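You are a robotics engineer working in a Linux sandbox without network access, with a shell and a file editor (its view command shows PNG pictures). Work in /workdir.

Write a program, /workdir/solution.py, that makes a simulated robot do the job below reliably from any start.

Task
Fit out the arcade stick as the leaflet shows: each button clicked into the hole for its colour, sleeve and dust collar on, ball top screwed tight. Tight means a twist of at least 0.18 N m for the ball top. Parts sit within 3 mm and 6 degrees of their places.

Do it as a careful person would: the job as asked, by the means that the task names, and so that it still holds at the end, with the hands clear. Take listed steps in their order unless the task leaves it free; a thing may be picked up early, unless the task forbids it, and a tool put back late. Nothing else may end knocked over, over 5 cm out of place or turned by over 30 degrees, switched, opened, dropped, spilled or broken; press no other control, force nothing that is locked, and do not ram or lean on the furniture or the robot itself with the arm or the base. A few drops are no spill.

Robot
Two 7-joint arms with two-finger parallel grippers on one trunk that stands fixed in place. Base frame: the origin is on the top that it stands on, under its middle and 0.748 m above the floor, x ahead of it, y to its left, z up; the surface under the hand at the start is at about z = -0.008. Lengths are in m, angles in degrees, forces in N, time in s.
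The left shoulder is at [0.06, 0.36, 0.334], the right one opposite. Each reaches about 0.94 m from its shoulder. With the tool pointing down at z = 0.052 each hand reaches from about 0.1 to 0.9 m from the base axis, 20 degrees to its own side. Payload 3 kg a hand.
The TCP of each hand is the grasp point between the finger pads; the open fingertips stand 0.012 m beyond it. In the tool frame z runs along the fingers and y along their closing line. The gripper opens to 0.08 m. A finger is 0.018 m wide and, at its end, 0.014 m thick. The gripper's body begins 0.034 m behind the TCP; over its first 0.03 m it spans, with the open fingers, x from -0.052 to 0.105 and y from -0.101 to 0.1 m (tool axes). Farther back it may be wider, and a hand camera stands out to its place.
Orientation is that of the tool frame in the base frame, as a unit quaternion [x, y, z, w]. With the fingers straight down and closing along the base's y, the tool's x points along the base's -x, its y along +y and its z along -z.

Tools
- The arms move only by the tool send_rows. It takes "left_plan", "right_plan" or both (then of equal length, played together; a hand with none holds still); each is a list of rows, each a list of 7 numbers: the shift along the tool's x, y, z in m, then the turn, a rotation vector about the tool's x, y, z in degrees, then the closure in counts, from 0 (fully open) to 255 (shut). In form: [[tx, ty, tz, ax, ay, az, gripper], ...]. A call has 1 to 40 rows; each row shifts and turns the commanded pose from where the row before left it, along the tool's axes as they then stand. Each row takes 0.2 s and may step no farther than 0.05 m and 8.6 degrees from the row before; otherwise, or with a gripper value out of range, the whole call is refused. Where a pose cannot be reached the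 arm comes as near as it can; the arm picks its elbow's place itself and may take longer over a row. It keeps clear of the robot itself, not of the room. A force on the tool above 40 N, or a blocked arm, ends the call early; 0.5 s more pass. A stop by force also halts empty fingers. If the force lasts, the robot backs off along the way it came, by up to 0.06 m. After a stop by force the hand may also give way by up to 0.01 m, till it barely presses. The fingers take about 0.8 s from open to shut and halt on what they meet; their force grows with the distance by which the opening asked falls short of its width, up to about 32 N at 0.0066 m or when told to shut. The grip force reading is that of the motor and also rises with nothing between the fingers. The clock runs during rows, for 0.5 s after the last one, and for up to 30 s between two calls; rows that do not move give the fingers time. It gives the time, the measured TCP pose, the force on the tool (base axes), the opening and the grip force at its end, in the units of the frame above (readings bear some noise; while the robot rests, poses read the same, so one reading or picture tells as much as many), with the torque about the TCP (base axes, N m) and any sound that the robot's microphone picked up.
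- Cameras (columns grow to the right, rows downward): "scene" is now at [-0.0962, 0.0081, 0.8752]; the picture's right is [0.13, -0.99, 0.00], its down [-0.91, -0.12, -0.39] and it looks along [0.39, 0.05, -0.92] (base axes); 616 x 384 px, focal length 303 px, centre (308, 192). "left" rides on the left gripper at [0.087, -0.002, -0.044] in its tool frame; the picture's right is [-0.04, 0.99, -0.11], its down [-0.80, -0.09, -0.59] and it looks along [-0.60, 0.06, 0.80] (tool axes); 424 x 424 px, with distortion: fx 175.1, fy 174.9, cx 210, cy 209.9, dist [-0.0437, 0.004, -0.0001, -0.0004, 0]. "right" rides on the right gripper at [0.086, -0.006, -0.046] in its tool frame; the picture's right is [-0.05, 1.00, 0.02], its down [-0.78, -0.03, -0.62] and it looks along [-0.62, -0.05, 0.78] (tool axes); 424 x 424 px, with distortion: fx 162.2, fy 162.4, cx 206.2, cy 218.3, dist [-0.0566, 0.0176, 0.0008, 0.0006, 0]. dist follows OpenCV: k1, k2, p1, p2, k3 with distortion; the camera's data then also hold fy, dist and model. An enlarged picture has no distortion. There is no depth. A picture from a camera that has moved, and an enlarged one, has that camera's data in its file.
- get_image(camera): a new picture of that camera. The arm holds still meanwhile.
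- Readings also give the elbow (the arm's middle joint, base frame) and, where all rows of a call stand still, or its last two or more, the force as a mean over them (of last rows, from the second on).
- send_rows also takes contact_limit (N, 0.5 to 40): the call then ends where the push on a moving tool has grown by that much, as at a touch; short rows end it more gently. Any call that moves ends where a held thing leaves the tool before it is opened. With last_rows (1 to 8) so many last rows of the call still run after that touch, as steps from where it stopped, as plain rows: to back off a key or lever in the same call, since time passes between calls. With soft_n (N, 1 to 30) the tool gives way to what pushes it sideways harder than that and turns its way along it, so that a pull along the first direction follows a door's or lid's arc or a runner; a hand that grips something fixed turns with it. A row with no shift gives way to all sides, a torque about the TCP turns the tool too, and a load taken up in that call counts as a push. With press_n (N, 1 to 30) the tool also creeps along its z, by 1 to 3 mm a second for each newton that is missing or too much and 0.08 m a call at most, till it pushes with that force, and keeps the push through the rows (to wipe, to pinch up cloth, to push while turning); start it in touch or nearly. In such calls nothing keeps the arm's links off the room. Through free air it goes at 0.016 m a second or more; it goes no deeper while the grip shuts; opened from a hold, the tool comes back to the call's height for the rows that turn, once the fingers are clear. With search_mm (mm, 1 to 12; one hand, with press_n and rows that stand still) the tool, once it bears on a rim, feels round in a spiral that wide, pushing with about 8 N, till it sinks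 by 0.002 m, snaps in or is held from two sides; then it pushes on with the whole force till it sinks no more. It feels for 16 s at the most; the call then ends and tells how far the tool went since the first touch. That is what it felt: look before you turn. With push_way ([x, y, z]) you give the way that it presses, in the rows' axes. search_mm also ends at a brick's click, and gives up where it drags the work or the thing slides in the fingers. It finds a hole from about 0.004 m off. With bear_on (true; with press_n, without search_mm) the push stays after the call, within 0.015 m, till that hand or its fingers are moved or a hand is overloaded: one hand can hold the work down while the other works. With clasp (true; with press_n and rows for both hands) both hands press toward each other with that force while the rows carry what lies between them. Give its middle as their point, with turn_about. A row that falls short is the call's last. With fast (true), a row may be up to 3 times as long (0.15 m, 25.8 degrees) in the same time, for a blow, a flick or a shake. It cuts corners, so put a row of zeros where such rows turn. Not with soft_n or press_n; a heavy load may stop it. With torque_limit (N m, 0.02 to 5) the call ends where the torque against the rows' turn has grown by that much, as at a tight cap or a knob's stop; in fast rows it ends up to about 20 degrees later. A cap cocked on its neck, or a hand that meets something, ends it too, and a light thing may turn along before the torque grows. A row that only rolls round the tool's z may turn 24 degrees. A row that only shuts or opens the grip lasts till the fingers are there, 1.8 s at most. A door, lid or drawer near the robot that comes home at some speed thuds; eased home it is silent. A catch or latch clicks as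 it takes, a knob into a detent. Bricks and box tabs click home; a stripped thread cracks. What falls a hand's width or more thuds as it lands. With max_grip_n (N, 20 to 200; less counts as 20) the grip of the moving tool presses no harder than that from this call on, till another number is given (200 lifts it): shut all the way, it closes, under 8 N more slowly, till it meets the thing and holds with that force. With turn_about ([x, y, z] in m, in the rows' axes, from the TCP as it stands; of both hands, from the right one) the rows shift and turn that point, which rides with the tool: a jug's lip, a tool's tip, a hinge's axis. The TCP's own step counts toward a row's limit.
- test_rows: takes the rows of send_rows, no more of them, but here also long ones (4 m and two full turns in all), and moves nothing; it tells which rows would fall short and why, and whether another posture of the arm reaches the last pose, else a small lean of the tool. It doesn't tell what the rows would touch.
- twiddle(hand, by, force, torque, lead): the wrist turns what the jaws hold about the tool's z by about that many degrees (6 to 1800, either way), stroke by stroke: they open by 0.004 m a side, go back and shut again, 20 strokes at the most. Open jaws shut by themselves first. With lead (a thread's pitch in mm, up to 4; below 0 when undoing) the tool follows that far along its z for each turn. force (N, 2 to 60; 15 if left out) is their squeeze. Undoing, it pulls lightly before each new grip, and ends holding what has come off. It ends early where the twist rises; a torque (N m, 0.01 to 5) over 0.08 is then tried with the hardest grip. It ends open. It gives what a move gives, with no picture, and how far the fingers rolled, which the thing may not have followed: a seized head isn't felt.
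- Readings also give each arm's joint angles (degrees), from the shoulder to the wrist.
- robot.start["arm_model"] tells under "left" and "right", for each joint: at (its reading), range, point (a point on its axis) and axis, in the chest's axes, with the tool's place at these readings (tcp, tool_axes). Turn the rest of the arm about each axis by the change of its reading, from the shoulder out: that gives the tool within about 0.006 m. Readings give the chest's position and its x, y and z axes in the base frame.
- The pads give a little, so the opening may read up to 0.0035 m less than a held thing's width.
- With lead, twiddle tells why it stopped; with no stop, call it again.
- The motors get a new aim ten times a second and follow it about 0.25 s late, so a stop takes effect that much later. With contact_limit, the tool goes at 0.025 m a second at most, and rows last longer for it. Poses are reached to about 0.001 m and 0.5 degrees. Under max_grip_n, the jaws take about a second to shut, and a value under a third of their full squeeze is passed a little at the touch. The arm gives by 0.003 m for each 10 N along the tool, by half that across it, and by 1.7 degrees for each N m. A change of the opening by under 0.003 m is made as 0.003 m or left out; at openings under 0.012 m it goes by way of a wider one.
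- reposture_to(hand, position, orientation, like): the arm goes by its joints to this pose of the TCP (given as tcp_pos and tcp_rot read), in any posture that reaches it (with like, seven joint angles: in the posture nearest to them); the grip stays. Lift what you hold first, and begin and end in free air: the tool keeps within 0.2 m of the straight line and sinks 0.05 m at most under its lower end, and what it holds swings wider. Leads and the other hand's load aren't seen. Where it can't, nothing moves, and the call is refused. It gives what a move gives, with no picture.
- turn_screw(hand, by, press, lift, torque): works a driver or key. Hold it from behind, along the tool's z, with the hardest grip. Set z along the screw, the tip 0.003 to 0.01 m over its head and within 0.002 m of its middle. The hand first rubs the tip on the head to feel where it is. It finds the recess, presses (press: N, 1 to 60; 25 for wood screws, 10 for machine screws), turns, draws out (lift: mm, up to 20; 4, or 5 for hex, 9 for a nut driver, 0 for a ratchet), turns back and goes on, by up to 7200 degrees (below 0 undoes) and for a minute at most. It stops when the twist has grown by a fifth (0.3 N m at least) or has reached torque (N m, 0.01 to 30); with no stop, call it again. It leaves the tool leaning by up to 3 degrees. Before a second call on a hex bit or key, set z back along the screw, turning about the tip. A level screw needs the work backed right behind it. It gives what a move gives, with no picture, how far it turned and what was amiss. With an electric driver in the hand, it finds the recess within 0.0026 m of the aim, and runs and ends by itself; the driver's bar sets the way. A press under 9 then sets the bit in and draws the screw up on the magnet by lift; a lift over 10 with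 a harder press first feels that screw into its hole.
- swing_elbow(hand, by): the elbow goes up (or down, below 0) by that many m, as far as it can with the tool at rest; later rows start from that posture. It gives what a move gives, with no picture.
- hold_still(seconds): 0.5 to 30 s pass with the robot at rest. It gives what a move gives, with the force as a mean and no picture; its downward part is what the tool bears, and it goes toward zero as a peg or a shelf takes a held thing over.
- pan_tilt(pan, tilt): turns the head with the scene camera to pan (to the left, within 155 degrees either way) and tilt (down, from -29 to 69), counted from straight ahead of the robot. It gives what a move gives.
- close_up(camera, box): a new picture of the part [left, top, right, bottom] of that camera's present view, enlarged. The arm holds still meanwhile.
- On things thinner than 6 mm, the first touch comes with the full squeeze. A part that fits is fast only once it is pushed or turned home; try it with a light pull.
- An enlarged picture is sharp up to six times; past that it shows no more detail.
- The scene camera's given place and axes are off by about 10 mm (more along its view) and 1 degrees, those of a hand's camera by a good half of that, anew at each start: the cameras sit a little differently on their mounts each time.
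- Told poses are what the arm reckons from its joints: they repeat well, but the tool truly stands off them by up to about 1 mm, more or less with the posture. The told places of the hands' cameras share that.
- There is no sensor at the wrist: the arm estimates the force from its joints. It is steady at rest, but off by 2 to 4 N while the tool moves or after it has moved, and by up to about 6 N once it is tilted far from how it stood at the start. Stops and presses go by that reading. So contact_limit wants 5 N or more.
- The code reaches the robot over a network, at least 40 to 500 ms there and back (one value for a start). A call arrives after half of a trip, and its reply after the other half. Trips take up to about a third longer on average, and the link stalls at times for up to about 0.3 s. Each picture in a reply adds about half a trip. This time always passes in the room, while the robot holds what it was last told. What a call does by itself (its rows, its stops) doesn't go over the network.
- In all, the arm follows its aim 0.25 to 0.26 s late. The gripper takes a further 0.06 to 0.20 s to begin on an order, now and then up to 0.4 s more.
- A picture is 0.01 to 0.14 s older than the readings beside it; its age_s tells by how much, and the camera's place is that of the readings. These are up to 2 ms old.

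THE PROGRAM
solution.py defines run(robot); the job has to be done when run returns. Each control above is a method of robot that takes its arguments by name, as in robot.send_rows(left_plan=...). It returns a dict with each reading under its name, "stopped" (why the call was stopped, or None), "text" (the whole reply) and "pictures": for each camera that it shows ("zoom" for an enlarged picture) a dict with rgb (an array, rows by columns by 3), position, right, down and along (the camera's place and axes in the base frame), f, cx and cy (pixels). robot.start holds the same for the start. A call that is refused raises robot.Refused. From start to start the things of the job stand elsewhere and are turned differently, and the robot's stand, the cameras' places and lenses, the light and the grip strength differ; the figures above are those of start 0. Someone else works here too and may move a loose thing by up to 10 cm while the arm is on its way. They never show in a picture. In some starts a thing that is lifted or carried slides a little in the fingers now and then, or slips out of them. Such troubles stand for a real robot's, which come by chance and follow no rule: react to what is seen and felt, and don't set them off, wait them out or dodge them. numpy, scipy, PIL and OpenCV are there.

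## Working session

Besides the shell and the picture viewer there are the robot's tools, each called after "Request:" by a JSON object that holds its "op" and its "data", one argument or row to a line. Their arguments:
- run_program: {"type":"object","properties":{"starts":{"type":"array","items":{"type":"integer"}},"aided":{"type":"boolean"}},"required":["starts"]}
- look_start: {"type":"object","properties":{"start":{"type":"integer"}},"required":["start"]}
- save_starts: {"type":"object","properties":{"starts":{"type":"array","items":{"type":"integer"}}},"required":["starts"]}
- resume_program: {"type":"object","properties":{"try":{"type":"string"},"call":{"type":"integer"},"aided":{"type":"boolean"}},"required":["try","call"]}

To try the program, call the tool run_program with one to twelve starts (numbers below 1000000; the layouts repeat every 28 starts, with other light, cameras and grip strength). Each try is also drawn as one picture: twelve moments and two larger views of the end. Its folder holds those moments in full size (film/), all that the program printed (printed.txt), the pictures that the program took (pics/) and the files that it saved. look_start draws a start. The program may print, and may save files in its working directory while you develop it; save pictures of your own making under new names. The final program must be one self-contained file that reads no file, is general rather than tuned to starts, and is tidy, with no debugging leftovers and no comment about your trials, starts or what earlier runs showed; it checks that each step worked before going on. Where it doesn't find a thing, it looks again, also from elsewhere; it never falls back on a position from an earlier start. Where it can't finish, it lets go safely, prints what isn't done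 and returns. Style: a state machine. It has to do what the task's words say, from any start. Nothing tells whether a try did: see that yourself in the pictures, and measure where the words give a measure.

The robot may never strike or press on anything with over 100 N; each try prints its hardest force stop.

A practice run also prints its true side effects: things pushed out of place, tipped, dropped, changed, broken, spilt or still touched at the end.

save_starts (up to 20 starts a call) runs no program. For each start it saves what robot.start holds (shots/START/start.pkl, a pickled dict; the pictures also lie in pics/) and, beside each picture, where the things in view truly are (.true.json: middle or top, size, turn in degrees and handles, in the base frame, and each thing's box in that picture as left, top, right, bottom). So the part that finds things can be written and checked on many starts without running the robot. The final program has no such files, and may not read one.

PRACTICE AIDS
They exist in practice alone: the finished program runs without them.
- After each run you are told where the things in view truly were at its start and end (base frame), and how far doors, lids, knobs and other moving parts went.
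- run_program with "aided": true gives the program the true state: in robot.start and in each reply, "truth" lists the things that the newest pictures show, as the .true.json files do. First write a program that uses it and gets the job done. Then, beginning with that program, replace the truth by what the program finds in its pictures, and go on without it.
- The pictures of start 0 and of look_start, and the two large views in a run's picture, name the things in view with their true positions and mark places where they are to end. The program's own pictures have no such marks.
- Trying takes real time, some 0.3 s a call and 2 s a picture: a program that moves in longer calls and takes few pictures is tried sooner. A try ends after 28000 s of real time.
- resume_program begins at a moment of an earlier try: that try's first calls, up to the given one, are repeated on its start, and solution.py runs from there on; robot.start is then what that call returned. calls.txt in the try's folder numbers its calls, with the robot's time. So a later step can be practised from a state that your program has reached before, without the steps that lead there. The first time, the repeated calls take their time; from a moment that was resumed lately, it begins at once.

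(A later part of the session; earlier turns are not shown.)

View /workdir/dev/m0.png

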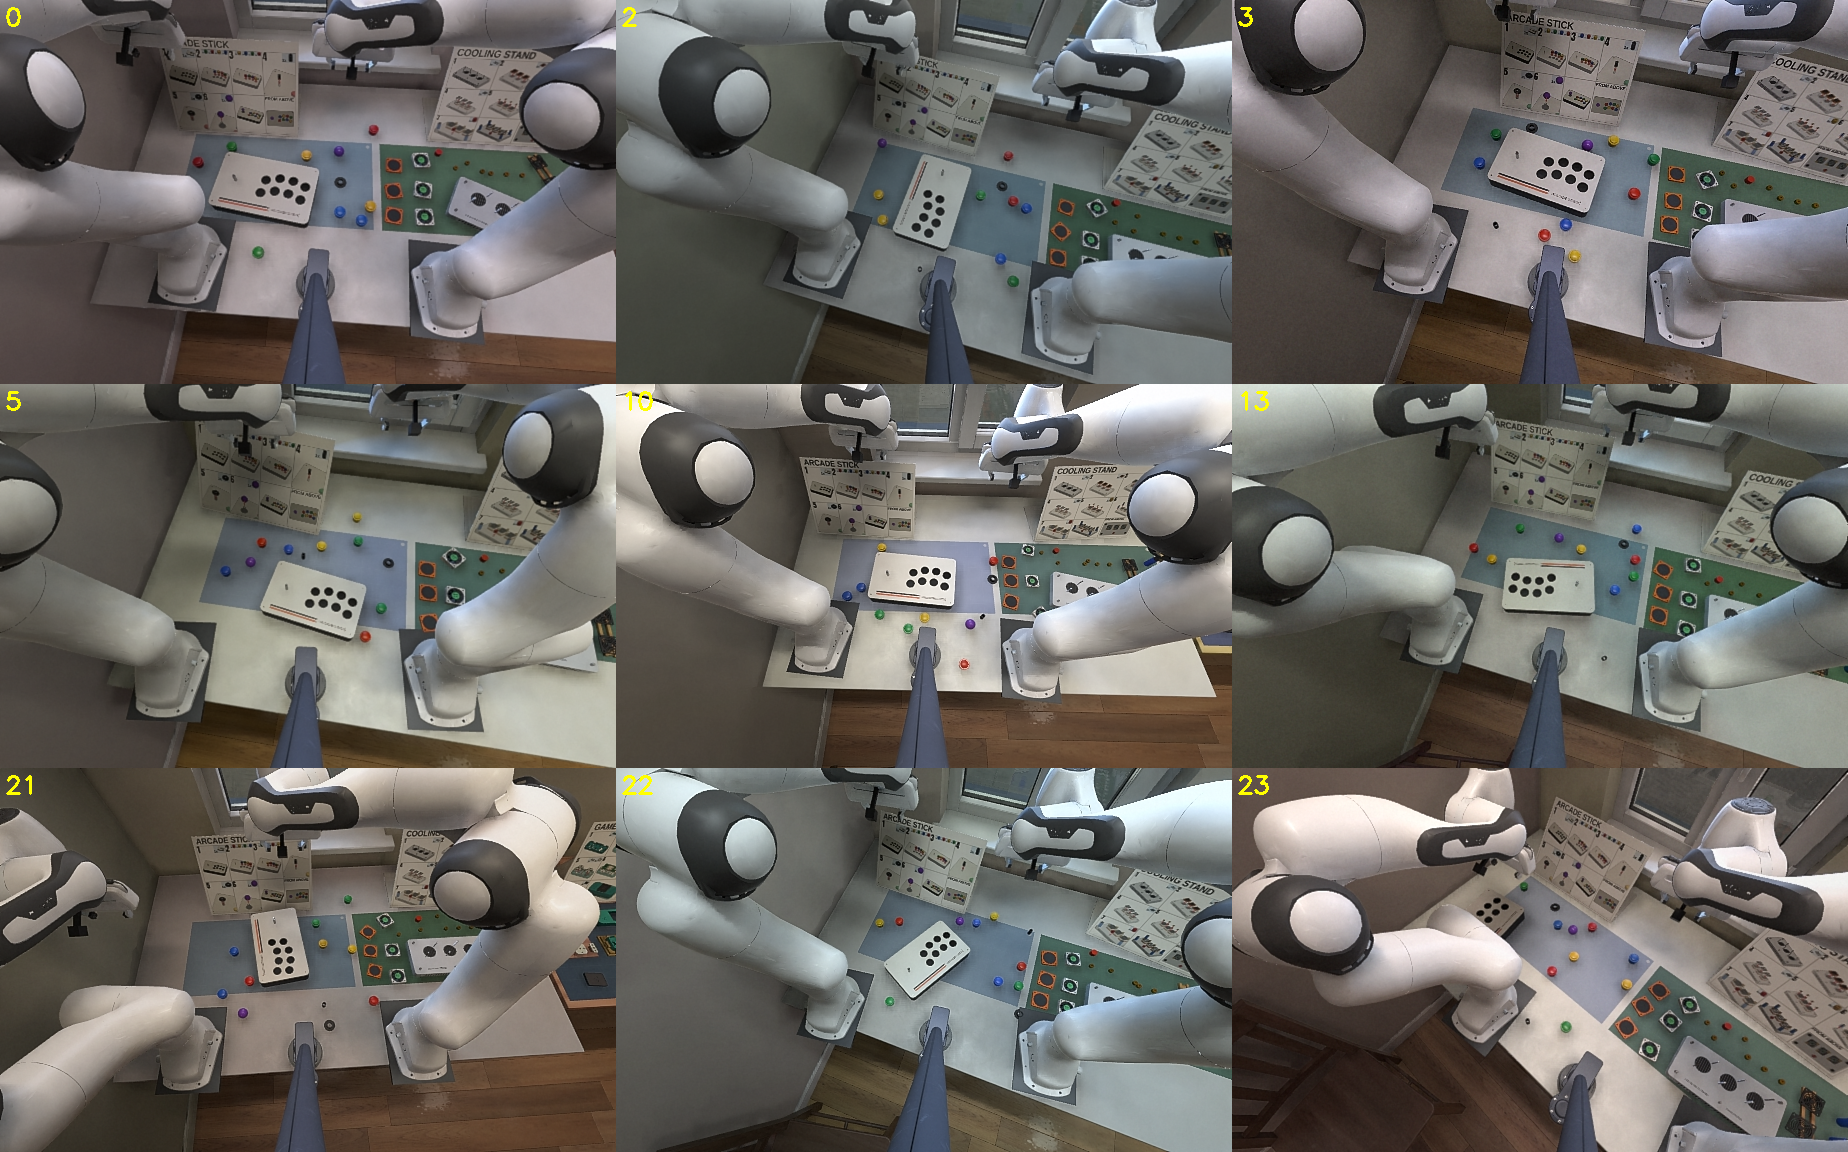

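View /workdir/dev/z0.png

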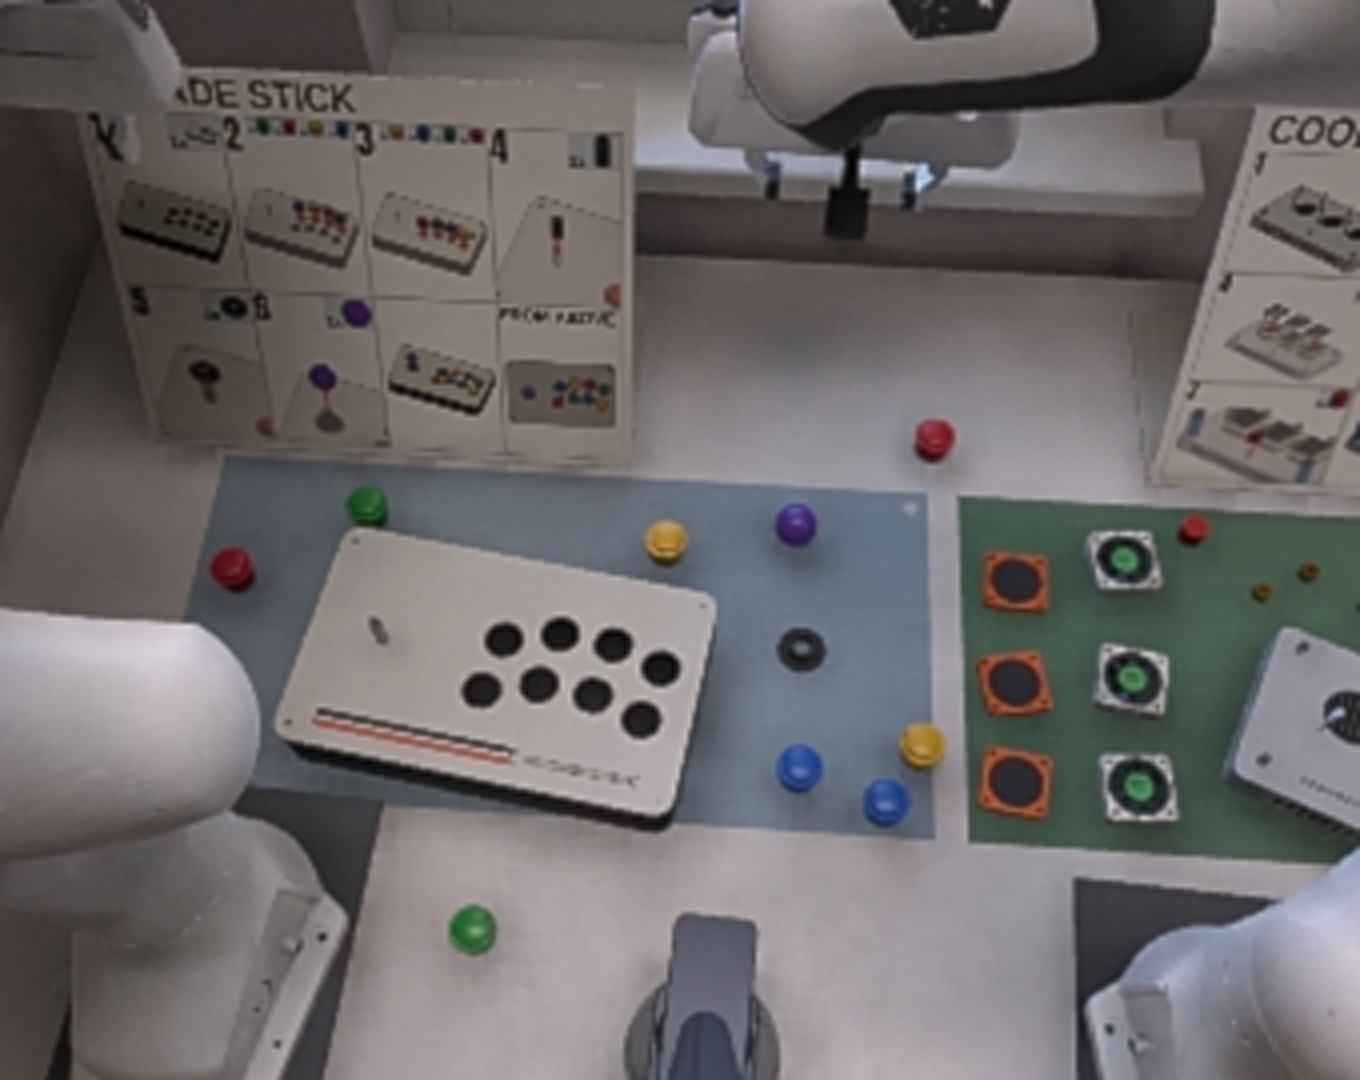

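```bash
cd /workdir && cat > solution.py <<'E'
import numpy as np, pickle, time, os, sys
def proj(p, X):
    d=np.array(X)-p['position']
    return np.array([p['cx']+p['f']*(d@p['right'])/(d@p['along']), p['cy']+p['f']*(d@p['down'])/(d@p['along'])])
def run(robot):
    print([a for a in dir(robot) if not a.startswith('_')])
    s=robot.start
    print(s.keys())
    print(s['truth'])
    sc=s['pictures']['scene']
    tr=s['truth']
    things=tr['things'] if isinstance(tr,dict) and 'things' in tr else tr
    seen=set()
    for t in things:
        n=t['name']
        if n in seen: continue
        seen.add(n)
        if 'leaflet' in n: h=80
        elif 'case' in n: h=60
        elif n in('dust collar','ball top','shaft sleeve','red arcade button'): h=15
        else: continue
        u=proj(sc,t['centre'])
        t0=time.time()
        r=robot.close_up(camera='scene',box=[int(max(0,u[0]-h)),int(max(0,u[1]-h)),int(u[0]+h),int(u[1]+h)])
        z=r['pictures']['zoom']
        print(n,u,h,r['pictures'].keys(),{k:(v if k!='rgb' else v.shape) for k,v in z.items()},r['text'],time.time()-t0)
    r=robot.send_rows(left_plan=[[0,0,-0.01,0,0,0,0]])
    print(r['text'],r.keys(),r['pictures'].keys())
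    r=robot.test_rows(left_plan=[[0,0,0.1,0,0,0,0],[-0.5,0,0,0,0,0,0]])
    print(r)
    r=robot.test_rows(left_plan=[[0,0,0.1,0,0,0,0]])
    print(r)
    r=robot.get_image(camera='left')
    print(r['text'],r.keys(),r['pictures'].keys())
    r=robot.pan_tilt(pan=0,tilt=69)
    print(r['text'],r.keys(),r['pictures'].keys())
    print({k:(v if k!='rgb' else v.shape) for k,v in r['pictures']['scene'].items()})
E
```

```text
(no output)
```

Request:
{"op": "run_program", "data": {
  "starts": [3],
  "aided": true
}}

```text
start 3: the program crashed; ended at 3 s after 11 calls; force stops 0; side effects: none; picture: runs/004_start3/film.png
truly, at the start (base frame, m): arcade stick case middle [0.311, 0.057, 0.038], turned -101.0 degrees; shaft sleeve middle [0.126, 0.171, 0.007], turned 100.0 degrees; dust collar middle [0.47, 0.132, -0.001], turned 45.0 degrees; red arcade button middle [0.12, 0.031, 0.008], turned -16.0 degrees; blue arcade button middle [0.161, -0.023, 0.008], turned 110.0 degrees; green arcade button middle [0.416, 0.237, 0.008], turned 36.0 degrees; yellow arcade button middle [0.46, -0.133, 0.008], turned -176.0 degrees; green arcade button middle [0.415, -0.26, 0.008], turned 162.0 degrees; yellow arcade button middle [0.077, -0.059, 0.008], turned -99.0 degrees; red arcade button middle [0.29, -0.208, 0.008], turned 152.0 degrees; blue arcade button middle [0.307, 0.263, 0.008], turned -151.0 degrees; ball top middle [0.429, -0.053, 0.011], turned -14.0 degrees; arcade stick leaflet middle [0.619, 0.051, 0.12], turned -91.0 degrees; dust filter middle [0.384, -0.335, -0.003], turned -90.0 degrees; white fan middle [0.378, -0.423, 0.001], turned -64.0 degrees; thumb nut middle [0.411, -0.472, 0.0], turned 128.0 degrees
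truly, at the end (base frame, m): arcade stick case middle [0.311, 0.057, 0.038], turned -101.0 degrees; shaft sleeve middle [0.126, 0.171, 0.007], turned 100.0 degrees; dust collar middle [0.47, 0.132, -0.001], turned 45.0 degrees; red arcade button middle [0.12, 0.031, 0.008], turned -16.0 degrees; blue arcade button middle [0.161, -0.023, 0.008], turned 110.0 degrees; green arcade button middle [0.416, 0.237, 0.008], turned 36.0 degrees; yellow arcade button middle [0.46, -0.133, 0.008], turned -176.0 degrees; green arcade button middle [0.415, -0.26, 0.008], turned 162.0 degrees; yellow arcade button middle [0.077, -0.059, 0.008], turned -99.0 degrees; red arcade button middle [0.29, -0.208, 0.008], turned 152.0 degrees; blue arcade button middle [0.307, 0.263, 0.008], turned -151.0 degrees; ball top middle [0.429, -0.053, 0.011], turned -14.0 degrees; arcade stick leaflet middle [0.619, 0.051, 0.12], turned -91.0 degrees; dust filter middle [0.384, -0.335, -0.003], turned -90.0 degrees; white fan middle [0.378, -0.423, 0.001], turned -64.0 degrees; thumb nut middle [0.411, -0.472, 0.0], turned 128.0 degrees
35, 0.029], 'yaw': -151.0, 'tilt': 0, 'foot_top_z': [-0.006, 0.023]}, {'name': 'ball top', 'centre': [0.429, -0.053, 0.011], 'size': [0.037, 0.035, 0.035], 'yaw': -14.0, 'tilt': 0, 'foot_top_z': [-0.006, 0.028]}, {'name': 'arcade stick leaflet', 'centre': [0.619, 0.051, 0.12], 'size': [0.399, 0.183, 0.252], 'yaw': -91.0, 'tilt': 0, 'foot_top_z': [-0.006, 0.246]}, {'name': 'dust filter', 'centre': [0.384, -0.335, -0.003], 'size': [0.048, 0.048, 0.008], 'yaw': -90.0, 'tilt': 0, 'foot_top_z': [-0.006, 0.001]}, {'name': 'white fan', 'centre': [0.378, -0.423, 0.001], 'size': [0.051, 0.051, 0.014], 'yaw': -64.0, 'tilt': 0, 'foot_top_z': [-0.006, 0.008]}, {'name': 'thumb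 nut', 'centre': [0.411, -0.472, 0.0], 'size': [0.015, 0.014, 0.012], 'yaw': 128.0, 'tilt': 0, 'foot_top_z': [-0.006, 0.006]}], 'pictures': {}}
taken dict_keys(['stopped', 'text', 'taken', 'truth', 'pictures']) dict_keys(['left'])
t: 3.0
left_tcp_pos: [0.5768, 0.1895, 0.3317]
left_tcp_rot: [-0.001, 1.0, 0.0, -0.001]
left_contact_force: [1.1, 1.3, -0.2]
left_moment: [-0.16, -0.01, -0.23]
left_opening: 0.0801
left_grasp_force: 0.0
left_joint angles: [10.8, -0.5, 7.4, 119.2, 0.1, 61.4, 18.3]
left_elbow: [0.136, 0.3351, 0.651]
right_tcp_pos: [0.5403, -0.3159, 0.2593]
right_tcp_rot: [-0.001, 1.0, 0.0, 0.0]
right_contact_force: [0.0, -0.1, 0.1]
right_moment: [0.02, 0.0, 0.02]
right_opening: 0.0801
right_grasp_force: 0.0
right_joint angles: [1.6, -5.7, 3.6, 136.8, 0.5, 48.9, 4.8]
right_elbow: [0.11, -0.3529, 0.657]
chest position: [0.0, 0.0001, 0.334]
chest axes: [[1.0, 0.0, 0.0], [0.0, 1.0, 0.0], [0.0, 0.0, 1.0]]
head pan, tilt: [0.0, 68.7] dict_keys(['stopped', 'text', 't', 'left_tcp_pos', 'left_tcp_rot', 'left_contact_force', 'left_moment', 'left_opening', 'left_grasp_force', 'left_joint angles', 'left_elbow', 'right_tcp_pos', 'right_tcp_rot', 'right_contact_force', 'right_moment', 'right_opening', 'right_grasp_force', 'right_joint angles', 'right_elbow', 'chest position', 'chest axes', 'head pan, tilt', 'truth', 'pictures']) dict_keys([])
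Traceback (most recent call last):
  File "solution.py", line 37, in run
    print({k:(v if k!='rgb' else v.shape) for k,v in r['pictures']['scene'].items()})
                                                     ~~~~~~~~~~~~~^^^^^^^^^
KeyError: 'scene'
```

```bash
cd /workdir && ls -R runs/004_start3 | head -60; cat runs/004_start3/calls.txt; python3 - <<'E'
import re
t=open('runs/004_start3/printed.txt').read()
t=re.sub(r"\[\{'name'.*\}\]","TRUTH",t)
print(t[:5500])
E
```

```text
runs/004_start3:
calls.txt
film
film.png
pics
printed.txt
solution.py

runs/004_start3/film:
00_0s.png
01_0s.png
02_0s.png
03_0s.png
04_0s.png
05_0s.png
06_3s.png
07_3s.png
08_3s.png
09_3s.png
10_3s.png
11_3s.png

runs/004_start3/pics:
000_left.json
000_left.png
000_right.json
000_right.png
000_scene.json
000_scene.png
001_zoom.json
001_zoom.png
002_zoom.json
002_zoom.png
003_zoom.json
003_zoom.png
004_zoom.json
004_zoom.png
005_zoom.json
005_zoom.png
006_zoom.json
006_zoom.png
010_left.json
010_left.png
1 0.1 s close_up
2 0.2 s close_up
3 0.3 s close_up
4 0.5 s close_up
5 0.6 s close_up
6 0.7 s close_up
7 1.5 s send_rows
8 1.6 s test_rows
9 1.7 s test_rows
10 1.8 s get_image
11 3.0 s pan_tilt
['Refused', 'start']
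dict_keys(['stopped', 'text', 't', 'left_tcp_pos', 'left_tcp_rot', 'left_contact_force', 'left_moment', 'left_opening', 'left_grasp_force', 'left_joint angles', 'left_elbow', 'right_tcp_pos', 'right_tcp_rot', 'right_contact_force', 'right_moment', 'right_opening', 'right_grasp_force', 'right_joint angles', 'right_elbow', 'chest position', 'chest axes', 'head pan, tilt', 'truth', 'pictures', 'arm_model'])
TRUTH
arcade stick case [314.06621569 169.3463164 ] 60 dict_keys(['zoom']) {'position': array([-0.0981,  0.0099,  0.874 ]), 'right': array([ 0.1578, -0.9875,  0.    ]), 'down': array([-0.9152, -0.1462, -0.3754]), 'along': array([ 0.3707,  0.0592, -0.9268]), 'f': 998.1, 'cx': 288.8, 'cy': 265.6, 'age_s': 0.032, 'rgb': (384, 616, 3)} 3.20 times; it has an f, cx and cy of its own 0.6348106861114502
shaft sleeve [264.93511726 225.66974986] 15 dict_keys(['zoom']) {'position': array([-0.0981,  0.0099,  0.874 ]), 'right': array([ 0.1577, -0.9875,  0.    ]), 'down': array([-0.9153, -0.1461, -0.3754]), 'along': array([ 0.3707,  0.0592, -0.9268]), 'f': 3992.5, 'cx': 871.2, 'cy': -230.4, 'age_s': 0.038, 'rgb': (384, 616, 3)} 12.80 times; it has an f, cx and cy of its own 0.4123060703277588
dust collar [298.64919387 128.52739251] 15 dict_keys(['zoom']) {'position': array([-0.0981,  0.0099,  0.874 ]), 'right': array([ 0.1577, -0.9875,  0.    ]), 'down': array([-0.9153, -0.1461, -0.3754]), 'along': array([ 0.3707,  0.0592, -0.9268]), 'f': 3992.5, 'cx': 436.0, 'cy': 1011.2, 'age_s': 0.024, 'rgb': (384, 616, 3)} 12.80 times; it has an f, cx and cy of its own 0.48111605644226074
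red arcade button [312.77649384 235.14525167] 15 dict_keys(['zoom']) {'position': array([-0.0981,  0.0099,  0.874 ]), 'right': array([ 0.1577, -0.9875,  0.    ]), 'down': array([-0.9153, -0.1461, -0.3754]), 'along': array([ 0.3707,  0.0592, -0.9268]), 'f': 3992.5, 'cx': 256.8, 'cy': -358.4, 'age_s': 0.03, 'rgb': (384, 616, 3)} 12.80 times; it has an f, cx and cy of its own 0.46387672424316406
ball top [353.72145787 145.05735586] 15 dict_keys(['zoom']) {'position': array([-0.0981,  0.0099,  0.874 ]), 'right': array([ 0.1577, -0.9875,  0.    ]), 'down': array([-0.9153, -0.1462, -0.3754]), 'along': array([ 0.3707,  0.0592, -0.9268]), 'f': 3992.5, 'cx': -268.0, 'cy': 793.6, 'age_s': 0.027, 'rgb': (384, 616, 3)} 12.80 times; it has an f, cx and cy of its own 0.4845573902130127
arcade stick leaflet [331.44454483  69.67665442] 80 dict_keys(['zoom']) {'position': array([-0.0981,  0.0099,  0.874 ]), 'right': array([ 0.1577, -0.9875,  0.    ]), 'down': array([-0.9153, -0.1462, -0.3754]), 'along': array([ 0.3707,  0.0592, -0.9268]), 'f': 803.9, 'cx': 248.7, 'cy': 494.8, 'age_s': 0.046, 'rgb': (384, 616, 3)} 2.58 times; it has an f, cx and cy of its own 0.40972065925598145
t: 1.5
left_tcp_pos: [0.5769, 0.1896, 0.3321]
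left_tcp_rot: [-0.001, 1.0, 0.0, 0.0]
left_contact_force: [1.2, 1.1, -0.1]
left_moment: [-0.14, 0.0, -0.23]
left_opening: 0.0801
left_grasp_force: 0.0
left_joint angles: [10.8, -0.5, 7.4, 119.2, 0.1, 61.4, 18.3]
left_elbow: [0.1349, 0.335, 0.6511]
right_tcp_pos: [0.5403, -0.3159, 0.2593]
right_tcp_rot: [-0.001, 1.0, 0.0, 0.0]
right_contact_force: [0.1, -0.1, 0.1]
right_moment: [0.02, 0.0, 0.02]
right_opening: 0.0801
right_grasp_force: 0.0
right_joint angles: [1.6, -5.7, 3.6, 136.8, 0.5, 48.9, 4.8]
right_elbow: [0.11, -0.3529, 0.657]
left joints allow a turn about the tool's z of: [220.0, -100.0]
chest position: [0.0, 0.0001, 0.334]
chest axes: [[1.0, 0.0, 0.0], [0.0, 1.0, 0.0], [0.0, 0.0, 1.0]]
head pan, tilt: [9.1, 67.9] dict_keys(['stopped', 'text', 't', 'left_tcp_pos', 'left_tcp_rot', 'left_contact_force', 'left_moment', 'left_opening', 'left_grasp_force', 'left_joint angles', 'left_elbow', 'right_tcp_pos', 'right_tcp_rot', 'right_contact_force', 'right_moment', 'right_opening', 'right_grasp_force', 'right_joint angles', 'right_elbow', "left joints allow a turn about the tool's z of", 'chest position', 'chest axes', 'head pan, tilt', 'truth', 'pictures']) dict_keys([])
{'stopped': None, 'text': 'left hand would fall short: row 2 (row 2: the arm is stretched; short by 0.235 m and 0.0 degrees; no clear posture reaches the last pose from here)', 'left hand would fall short': 'row 2 (row 2: the arm is stretched; short by 0.235 m and 0.0 degrees; no clear posture reaches the last pose from here)', 'truth': TRUTH, 'pictures': {}}
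{'stopped': None, 'text': 'every row is in reach', 'every row is in reach': '', 'truth': TRUTH, 'pictures': {}}
taken dict_keys(['stopped', 'text', 'taken', 'truth', 'pictures']) dict_keys(['left'])
t: 3.0
left_tcp_pos: [0.5768, 0.1895, 0.3317]
left_tcp_rot: [-0.001, 1.0, 0.0, -0.001]
left_contact_force: [1.1, 1.3, -0.2]
left_moment: [-0.16, -0.01, -0.23]
left_opening: 0.0801
left_grasp_force: 0.0
left_joint angles: [10.8, -0.5, 7.4, 119.2, 0.1, 61.4, 18.3]
left_elbow: [0.136, 0.3351, 0.651]
right_tcp_pos: [0.5403, -0.3159, 0.2593]
right_tcp_rot: [-0.001, 1.0, 0.0, 0.0]
right_contact_force: [0.0, -0.1, 0.1]
right_moment: [0.02, 0.0, 0.02]
right_opening: 0.0801
right_grasp_force: 0.0
right_joint angles: [1.6, -5.7, 3.6, 136.8, 0.5, 48.9, 4.8]
right_elbow: [0.11, -0.3529, 0.657]
chest position: [0.0, 0.0001, 0.334]
chest axes: [[1.0, 0.0, 0.0], [0.0, 1.0, 0.0], [0.0, 0.0, 1.0]]
head pan, tilt: [0.0, 68.7] dict_keys(['stopped', 'text', 't', 'left_tcp_pos', 'left_tcp_rot', 'left_contact_force', 'left_moment', 'left_opening', 'left_grasp_force', 'left_joint angles', 'left_elbow', 'right_tcp_pos', 'r
```

```bash
cd /workdir && cat > dev/tile.py <<'E'
import sys,cv2,numpy as np
# tile.py out ncols scale files...
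out=sys.argv[1]; nc=int(sys.argv[2]); sc=float(sys.argv[3])
ims=[]
for f in sys.argv[4:]:
    im=cv2.imread(f)
    im=cv2.resize(im,None,fx=sc,fy=sc,interpolation=cv2.INTER_CUBIC if sc>1 else cv2.INTER_AREA)
    cv2.putText(im,f.split('/')[-1][:-4],(3,14),0,0.5,(0,255,255),1)
    ims.append(im)
H=max(i.shape[0] for i in ims);W=max(i.shape[1] for i in ims)
ims=[cv2.copyMakeBorder(i,0,H-i.shape[0],0,W-i.shape[1],0) for i in ims]
while len(ims)%nc: ims.append(ims[0]*0)
cv2.imwrite(out,np.vstack([np.hstack(ims[i:i+nc]) for i in range(0,len(ims),nc)]))
E
python3 dev/tile.py dev/t.png 3 1 runs/004_start3/pics/00[1-6]_zoom.png
```

```text
(no output)
```

View /workdir/dev/t.png

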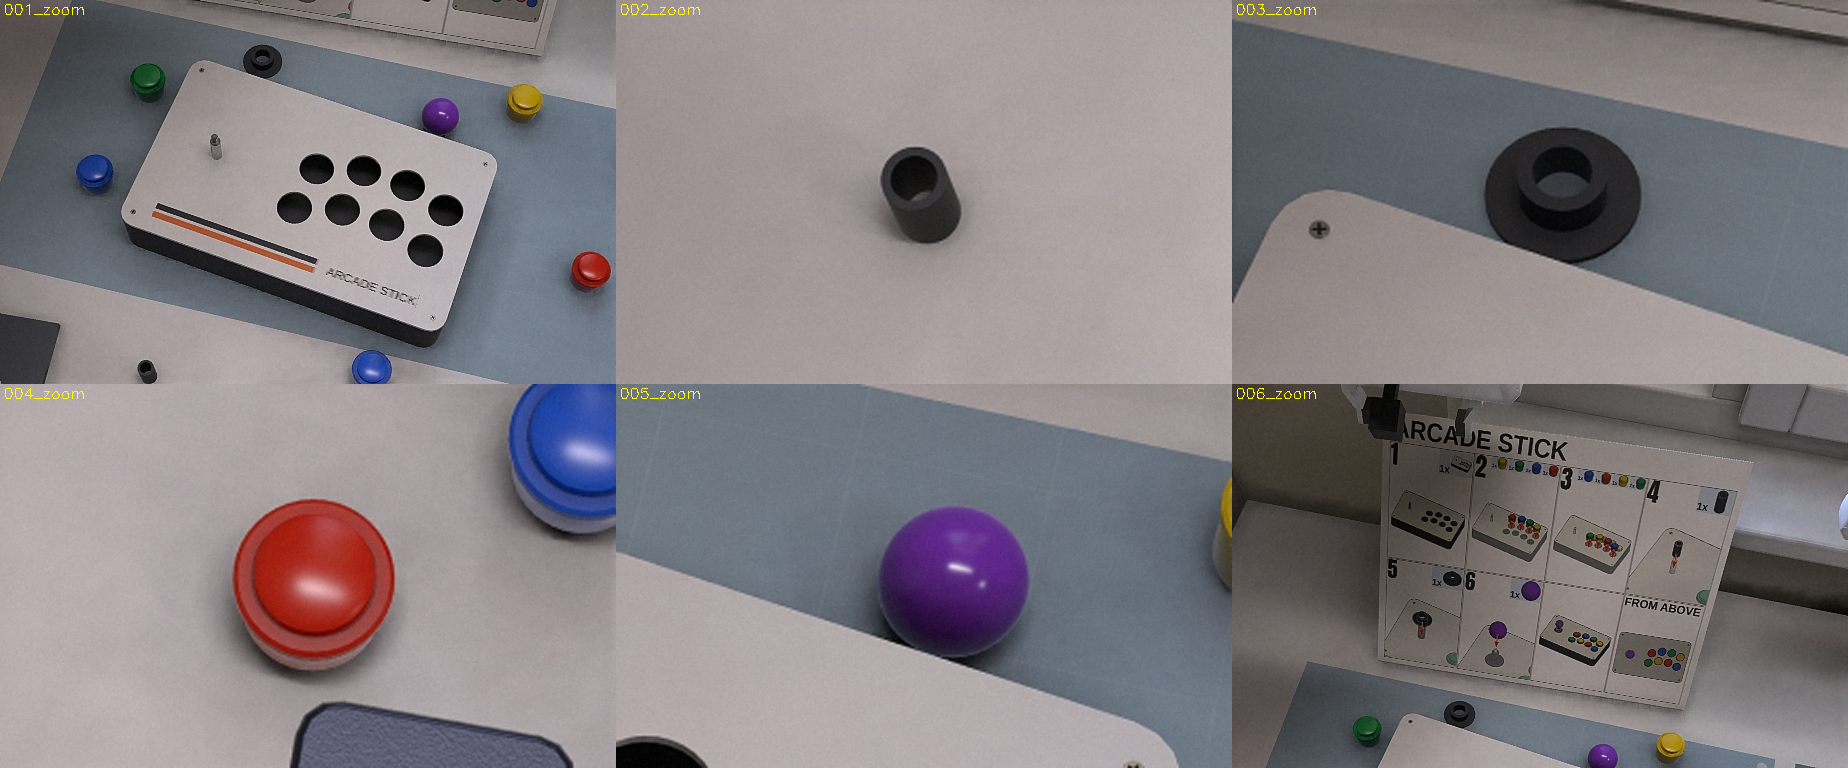

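View /workdir/runs/004_start3/film.png

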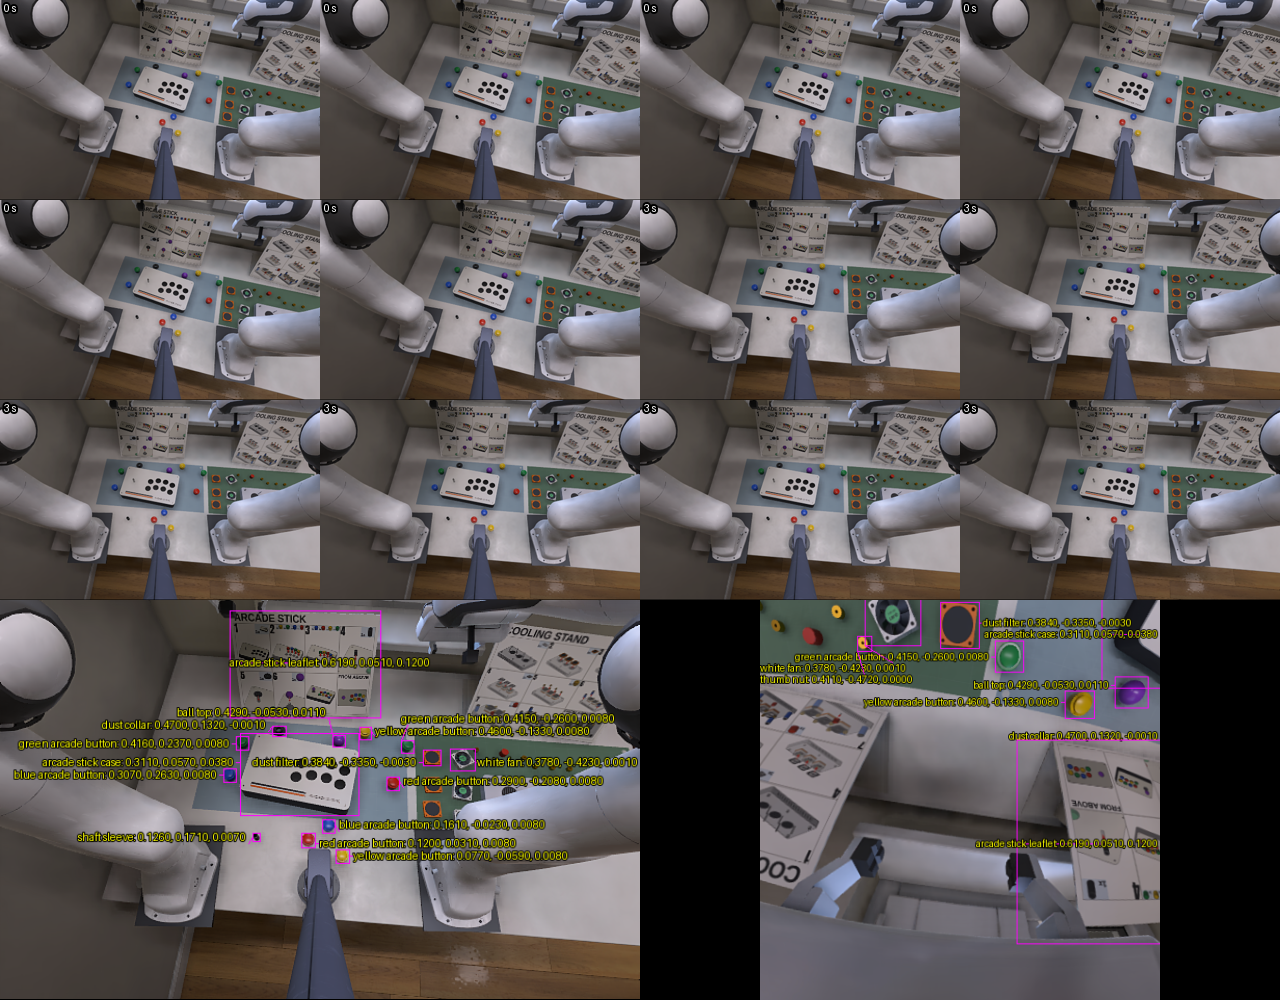

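```bash
cd /workdir && python3 - <<'E'
import pickle,numpy as np
for s in range(28):
    d=pickle.load(open(f'shots/{s}/start.pkl','rb'))
    p=d['pictures']
    from scipy.spatial.transform import Rotation as R
    out=[]
    for h in ['left','right']:
        Rt=R.from_quat(d[h+'_tcp_rot']).as_matrix()
        out.append((np.round(Rt.T@(p[h]['position']-d[h+'_tcp_pos']),3).tolist(),np.round(Rt.T@p[h]['along'],2).tolist(),p[h]['f']))
    print(s,np.round(d['left_tcp_pos'],2),np.round(d['right_tcp_pos'],2),d['head pan, tilt'],p['scene']['f'],out if s<8 else '')
E
```

```text
0 [0.48 0.47 0.31] [ 0.53 -0.03  0.28] [7.3, 66.9] 303.2 [([0.086, -0.003, -0.043], [-0.6, 0.06, 0.8], 175.1), ([0.085, -0.006, -0.046], [-0.62, -0.05, 0.78], 162.2)]
1 [0.58 0.25 0.34] [ 0.63 -0.23  0.36] [19.2, 61.8] 230.2 [([0.09, -0.006, -0.046], [-0.52, -0.02, 0.85], 189.7), ([0.086, 0.001, -0.044], [-0.6, 0.05, 0.79], 179.1)]
2 [0.51 0.3  0.29] [ 0.52 -0.2   0.28] [14.4, 66.5] 286.2 [([0.089, 0.002, -0.042], [-0.55, 0.06, 0.84], 142.8), ([0.091, 0.003, -0.046], [-0.51, -0.01, 0.86], 147.3)]
3 [0.58 0.19 0.32] [ 0.54 -0.32  0.26] [9.1, 67.9] 311.9 [([0.085, -0.003, -0.043], [-0.61, 0.03, 0.8], 171.8), ([0.084, 0.003, -0.044], [-0.6, -0.0, 0.8], 178.2)]
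4 [0.43 0.51 0.33] [0.48 0.03 0.26] [25.9, 62.0] 241.1 [([0.089, 0.0, -0.042], [-0.61, 0.06, 0.79], 192.2), ([0.092, 0.003, -0.045], [-0.54, -0.05, 0.84], 169.4)]
5 [0.51 0.14 0.33] [ 0.65 -0.25  0.27] [-0.1, 64.8] 317.1 [([0.085, -0.002, -0.044], [-0.57, -0.02, 0.82], 183.9), ([0.082, 0.003, -0.041], [-0.5, 0.04, 0.86], 168.8)]
6 [0.61 0.28 0.32] [ 0.52 -0.28  0.32] [2.0, 63.1] 302.2 [([0.086, 0.0, -0.044], [-0.51, -0.02, 0.86], 178.0), ([0.086, 0.001, -0.045], [-0.5, 0.0, 0.86], 170.3)]
7 [0.5  0.45 0.27] [ 0.63 -0.12  0.35] [11.2, 64.0] 316.9 [([0.085, 0.001, -0.041], [-0.55, -0.0, 0.84], 163.4), ([0.093, -0.001, -0.045], [-0.59, 0.02, 0.81], 157.2)]
8 [0.5  0.3  0.34] [ 0.62 -0.09  0.31] [22.7, 69.5] 297.7 
9 [0.53 0.41 0.28] [ 0.55 -0.06  0.28] [10.6, 65.8] 272.3 
10 [0.57 0.25 0.3 ] [ 0.57 -0.21  0.26] [6.1, 65.4] 237.9 
11 [0.47 0.31 0.3 ] [ 0.65 -0.19  0.29] [6.6, 65.3] 315.4 
12 [0.58 0.31 0.26] [ 0.61 -0.2   0.3 ] [12.3, 68.2] 294.0 
13 [0.45 0.34 0.33] [ 0.57 -0.07  0.35] [12.0, 67.3] 276.1 
14 [0.41 0.39 0.3 ] [ 0.69 -0.07  0.32] [-2.5, 62.5] 317.3 
15 [0.68 0.12 0.34] [ 0.5  -0.45  0.27] [24.7, 62.5] 238.4 
16 [0.58 0.28 0.3 ] [ 0.53 -0.21  0.31] [8.3, 66.8] 270.2 
17 [0.51 0.33 0.29] [ 0.65 -0.15  0.27] [17.3, 65.9] 281.9 
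18 [0.49 0.18 0.29] [ 0.47 -0.31  0.3 ] [3.1, 65.9] 281.7 
19 [0.47 0.49 0.3 ] [0.54 0.04 0.28] [27.9, 62.3] 242.5 
20 [0.53 0.41 0.28] [ 0.64 -0.2   0.28] [5.5, 67.1] 229.3 
21 [0.34 0.5  0.3 ] [0.52 0.04 0.33] [-1.9, 65.3] 266.8 
22 [0.56 0.28 0.34] [ 0.51 -0.15  0.28] [12.8, 67.0] 258.6 
23 [0.33 0.5  0.28] [0.49 0.02 0.29] [36.6, 62.2] 280.0 
24 [0.48 0.47 0.29] [ 0.52 -0.06  0.26] [6.7, 67.4] 312.8 
25 [0.66 0.21 0.33] [ 0.55 -0.25  0.34] [2.8, 67.3] 255.7 
26 [0.33 0.45 0.36] [0.53 0.1  0.25] [8.3, 66.3] 298.4 
27 [0.6  0.26 0.35] [ 0.59 -0.28  0.34] [10.8, 65.1] 297.2 
```

```bash
cd /workdir && mkdir -p dev/exp && cat > dev/exp/base.py <<'E'
import numpy as np, pickle, time, os, sys, cv2
from scipy.spatial.transform import Rotation as Rot
np.set_printoptions(precision=4,suppress=True,linewidth=200)
def proj(p, X):
    d=np.array(X)-p['position']
    x,y=(d@p['right'])/(d@p['along']),(d@p['down'])/(d@p['along'])
    if 'dist' in p:
        k=p['dist'];r2=x*x+y*y;g=1+k[0]*r2+k[1]*r2*r2+k[4]*r2**3
        x,y=x*g+2*k[2]*x*y+k[3]*(r2+2*x*x),y*g+k[2]*(r2+2*y*y)+2*k[3]*x*y
    return np.array([p['cx']+p['f']*x, p['cy']+p.get('fy',p['f'])*y])
DOWN=np.diag([-1.,1,-1])
def ori(yaw=0,pitch=0,roll=0):
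    return Rot.from_euler('z',yaw,degrees=True).as_matrix()@DOWN@Rot.from_euler('YX',[pitch,roll],degrees=True).as_matrix()
class B:
    def __init__(s,robot):
        s.robot=robot; s.r=robot.start; s.grip={'left':0,'right':0}; s.log=[]
        for h in s.grip:
            s.grip[h]=255 if s.r[h+'_grasp_force']>5 else 255*(1-min(.08,s.r[h+'_opening'])/.08)
    def pose(s,h): return np.array(s.r[h+'_tcp_pos']),Rot.from_quat(s.r[h+'_tcp_rot']).as_matrix()
    def rows(s,h,p1,R1,step=.04,g=None,ang=7):
        p0,R0=s.pose(h); p1=np.array(p1,float)
        if R1 is None: R1=R0
        rv=Rot.from_matrix(R0.T@R1).as_rotvec()
        n=int(max(1,np.ceil(np.linalg.norm(p1-p0)/step),np.ceil(np.degrees(np.linalg.norm(rv))/ang)))
        out=[]
        if g is not None: s.grip[h]=g
        for i in range(n):
            R=R0@Rot.from_rotvec(rv*i/n).as_matrix()
            out.append([*map(float,R.T@(p1-p0)/n),*map(float,np.degrees(rv/n)),float(s.grip[h])])
        return out
    def call(s,name,**k):
        r=getattr(s.robot,name)(**k)
        if 't' in r: s.r=r
        return r
    def extra(s,r):
        return [l for l in r['text'].split('\n') if not l.startswith(('t:','left_','right_','chest','head'))]
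    def show(s,h,tag=''):
        r=s.r
        print(tag,'t',r['t'],h,r[h+'_tcp_pos'],r[h+'_tcp_rot'],'F',r[h+'_contact_force'],'M',r[h+'_moment'],'op',r[h+'_opening'],r[h+'_grasp_force'],'q',r[h+'_joint angles'],r['stopped'],s.extra(r))
    def move(s,h,p1,R1=None,step=.04,g=None,quiet=False,**k):
        rows=s.rows(h,p1,R1,step,g)
        for i in range(0,len(rows),40):
            r=s.call('send_rows',**{h+'_plan':rows[i:i+40]},**k)
            if r['stopped']: break
        if not quiet: s.show(h,'move '+str(np.round(p1,4)))
        return r
    def setgrip(s,h,g,**k):
        s.grip[h]=g
        r=s.call('send_rows',**{h+'_plan':[[0,0,0,0,0,0,g]]},**k); s.show(h,'grip %d'%g); return r
    def img(s,c): return s.robot.get_image(camera=c)['pictures'][c]
    def zoom(s,c,X,mag,base=None):
        p=base or s.img(c); u=proj(p,X); H,W=p['rgb'].shape[:2]
        w,h=W/mag/2,H/mag/2
        u=np.clip(u,[w,h],[W-w,H-h])
        return s.robot.close_up(camera=c,box=[int(u[0]-w),int(u[1]-h),int(u[0]+w),int(u[1]+h)])['pictures']['zoom']
def thing(truth,name,i=0): return [t for t in truth if t['name']==name][i]
E
cat > dev/exp/e1.py <<'E'
def run(robot):
    b=B(robot)
    print(os.getcwd(),os.listdir('.'))
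    b.move('left',[.45,.33,.42],ori())
    b.move('right',[.45,-.33,.42],ori())
    for i in range(3):
        b.setgrip('left',0)
    b.move('left',[.36,.2,.3],ori(-100))
    b.img('left')
    b.move('left',[.3,.12,.2],ori(-160,-20))
    b.img('left')
    b.zoom('left',[0,0,.1],2)
    b.move('right',[.40,-.25,.25],ori(90,-40))
    b.move('left',[.35,.1,.2],ori(-160,0))
    b.img('right')
    b.zoom('right',[.35,.1,.27],2)
    b.zoom('right',[.35,.1,.22],5)
    b.move('left',[.35,.1,.2],ori(-82,0))
    b.zoom('right',[.35,.1,.27],2)
    b.zoom('right',[.35,.1,.22],5)
    b.setgrip('left',140)
    b.zoom('right',[.35,.1,.22],5)
    b.img('left')
    b.setgrip('left',255)
    b.zoom('right',[.35,.1,.22],5)
    b.img('left')
    b.move('left',[.35,.1,.2],ori(8,0))
    b.zoom('right',[.35,.1,.27],2)
    b.zoom('right',[.35,.1,.22],5)
E
cat dev/exp/base.py dev/exp/e1.py > solution.py
```

```text
(no output)
```

Request:
{"op": "run_program", "data": {
  "starts": [3],
  "aided": true
}}

```text
start 3: the program ran to its end; ended at 28 s after 36 calls; force stops 0; side effects: none; picture: runs/005_start3/film.png
truly, at the start (base frame, m): arcade stick case middle [0.311, 0.057, 0.038], turned -101.0 degrees; shaft sleeve middle [0.126, 0.171, 0.007], turned 100.0 degrees; dust collar middle [0.47, 0.132, -0.001], turned 45.0 degrees; red arcade button middle [0.12, 0.031, 0.008], turned -16.0 degrees; blue arcade button middle [0.161, -0.023, 0.008], turned 110.0 degrees; green arcade button middle [0.416, 0.237, 0.008], turned 36.0 degrees; yellow arcade button middle [0.46, -0.133, 0.008], turned -176.0 degrees; green arcade button middle [0.415, -0.26, 0.008], turned 162.0 degrees; yellow arcade button middle [0.077, -0.059, 0.008], turned -99.0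 degrees; red arcade button middle [0.29, -0.208, 0.008], turned 152.0 degrees; blue arcade button middle [0.307, 0.263, 0.008], turned -151.0 degrees; ball top middle [0.429, -0.053, 0.011], turned -14.0 degrees; arcade stick leaflet middle [0.619, 0.051, 0.12], turned -91.0 degrees; dust filter middle [0.384, -0.335, -0.003], turned -90.0 degrees; white fan middle [0.378, -0.423, 0.001], turned -64.0 degrees; thumb nut middle [0.411, -0.472, 0.0], turned 128.0 degrees
truly, at the end (base frame, m): arcade stick case middle [0.311, 0.057, 0.038], turned -101.0 degrees; shaft sleeve middle [0.126, 0.171, 0.007], turned 100.0 degrees; dust collar middle [0.47, 0.132, -0.001], turned 45.0 degrees; red arcade button middle [0.12, 0.031, 0.008], turned -16.0 degrees; blue arcade button middle [0.161, -0.023, 0.008], turned 110.0 degrees; green arcade button middle [0.416, 0.237, 0.008], turned 36.0 degrees; yellow arcade button middle [0.46, -0.133, 0.008], turned -176.0 degrees; green arcade button middle [0.415, -0.26, 0.008], turned 162.0 degrees; yellow arcade button middle [0.077, -0.059, 0.008], turned -99.0 degrees; red arcade button middle [0.29, -0.208, 0.008], turned 152.0 degrees; blue arcade button middle [0.307, 0.263, 0.008], turned -151.0 degrees; ball top middle [0.429, -0.053, 0.011], turned -14.0 degrees; dust filter middle [0.384, -0.335, -0.003], turned -90.0 degrees; dust filter middle [0.293, -0.327, -0.003], turned -88.0 degrees; arcade stick leaflet middle [0.619, 0.051, 0.12], turned -91.0 degrees; white fan middle [0.378, -0.423, 0.001], turned -64.0 degrees
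001] F [1.4, 0.0, -0.1] M [0.11, 0.14, -0.22] op 0.0801 0.1 q [5.5, -30.4, -0.9, 135.6, -0.5, 74.9, 4.9] None ["left joints allow a turn about the tool's z of: [270.0, -170.0]"]
grip 0 t 5.8 left [0.45, 0.3295, 0.4199] [-0.001, 1.0, 0.0, -0.001] F [1.5, 0.0, 0.0] M [0.11, 0.15, -0.22] op 0.0801 0.0 q [5.5, -30.4, -0.9, 135.6, -0.5, 74.9, 4.9] None ["left joints allow a turn about the tool's z of: [270.0, -170.0]"]
move [0.36 0.2  0.3 ] t 9.3 left [0.3595, 0.2002, 0.299] [0.769, 0.639, 0.003, 0.0] F [1.3, 0.4, 1.1] M [-0.05, 0.2, 0.01] op 0.0801 0.2 q [34.3, -36.1, -6.0, 157.7, -4.5, 58.2, -68.7] None ["left joints allow a turn about the tool's z of: [190.0, -230.0]"]
move [0.3  0.12 0.2 ] t 11.8 left [0.3011, 0.1195, 0.2011] [0.969, 0.175, -0.172, 0.032] F [0.0, 0.0, 1.4] M [0.13, -0.13, -0.15] op 0.0801 0.0 q [60.4, -19.2, -23.4, 158.4, 12.7, 50.4, -129.8] None ["left joints allow a turn about the tool's z of: [130.0, -260.0]"]
move [ 0.4  -0.25  0.25] t 15.7 right [0.4001, -0.2495, 0.2495] [-0.663, 0.667, 0.24, 0.242] F [-0.3, 1.3, 0.3] M [-0.04, -0.12, 0.02] op 0.0801 0.1 q [43.8, -35.0, -42.5, 164.2, 26.2, 41.1, -103.3] None ["right joints allow a turn about the tool's z of: [240.0, -160.0]"]
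move [0.35 0.1  0.2 ] t 16.9 left [0.3502, 0.1002, 0.1993] [0.985, 0.175, 0.001, 0.001] F [1.0, 1.0, 0.7] M [-0.03, 0.16, -0.22] op 0.0801 0.1 q [55.1, -14.7, -14.1, 156.8, -6.0, 37.6, -113.6] None ["left joints allow a turn about the tool's z of: [100.0, -280.0]"]
move [0.35 0.1  0.2 ] t 20.4 left [0.3498, 0.1002, 0.2006] [0.655, 0.756, 0.002, 0.0] F [2.1, 0.4, 0.1] M [-0.01, 0.18, -0.07] op 0.0801 0.1 q [43.8, -14.5, -2.0, 156.7, -1.2, 37.9, -39.0] None ["left joints allow a turn about the tool's z of: [210.0, -200.0]"]
grip 140 t 22.6 left [0.3499, 0.1002, 0.2006] [0.656, 0.755, 0.003, 0.0] F [2.0, 0.4, 0.1] M [-0.02, 0.17, -0.06] op 0.0356 0.1 q [43.8, -14.5, -2.0, 156.7, -1.3, 37.9, -39.2] None ["left joints allow a turn about the tool's z of: [210.0, -200.0]"]
grip 255 t 24.2 left [0.3499, 0.1002, 0.2006] [0.656, 0.755, 0.003, 0.0] F [2.0, 0.4, 0.2] M [-0.02, 0.17, -0.07] op 0.0 18.4 q [43.8, -14.5, -2.0, 156.7, -1.3, 37.9, -39.2] None ["left joints allow a turn about the tool's z of: [210.0, -200.0]"]
move [0.35 0.1  0.2 ] t 27.7 left [0.3504, 0.1002, 0.2005] [-0.07, 0.998, -0.002, -0.002] F [0.9, 0.7, 0.0] M [-0.24, 0.07, -0.02] op 0.0 18.9 q [34.0, -14.5, 8.2, 156.6, 4.0, 37.9, 46.7] None ["left joints allow a turn about the tool's z of: [300.0, -80.0]"]
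```

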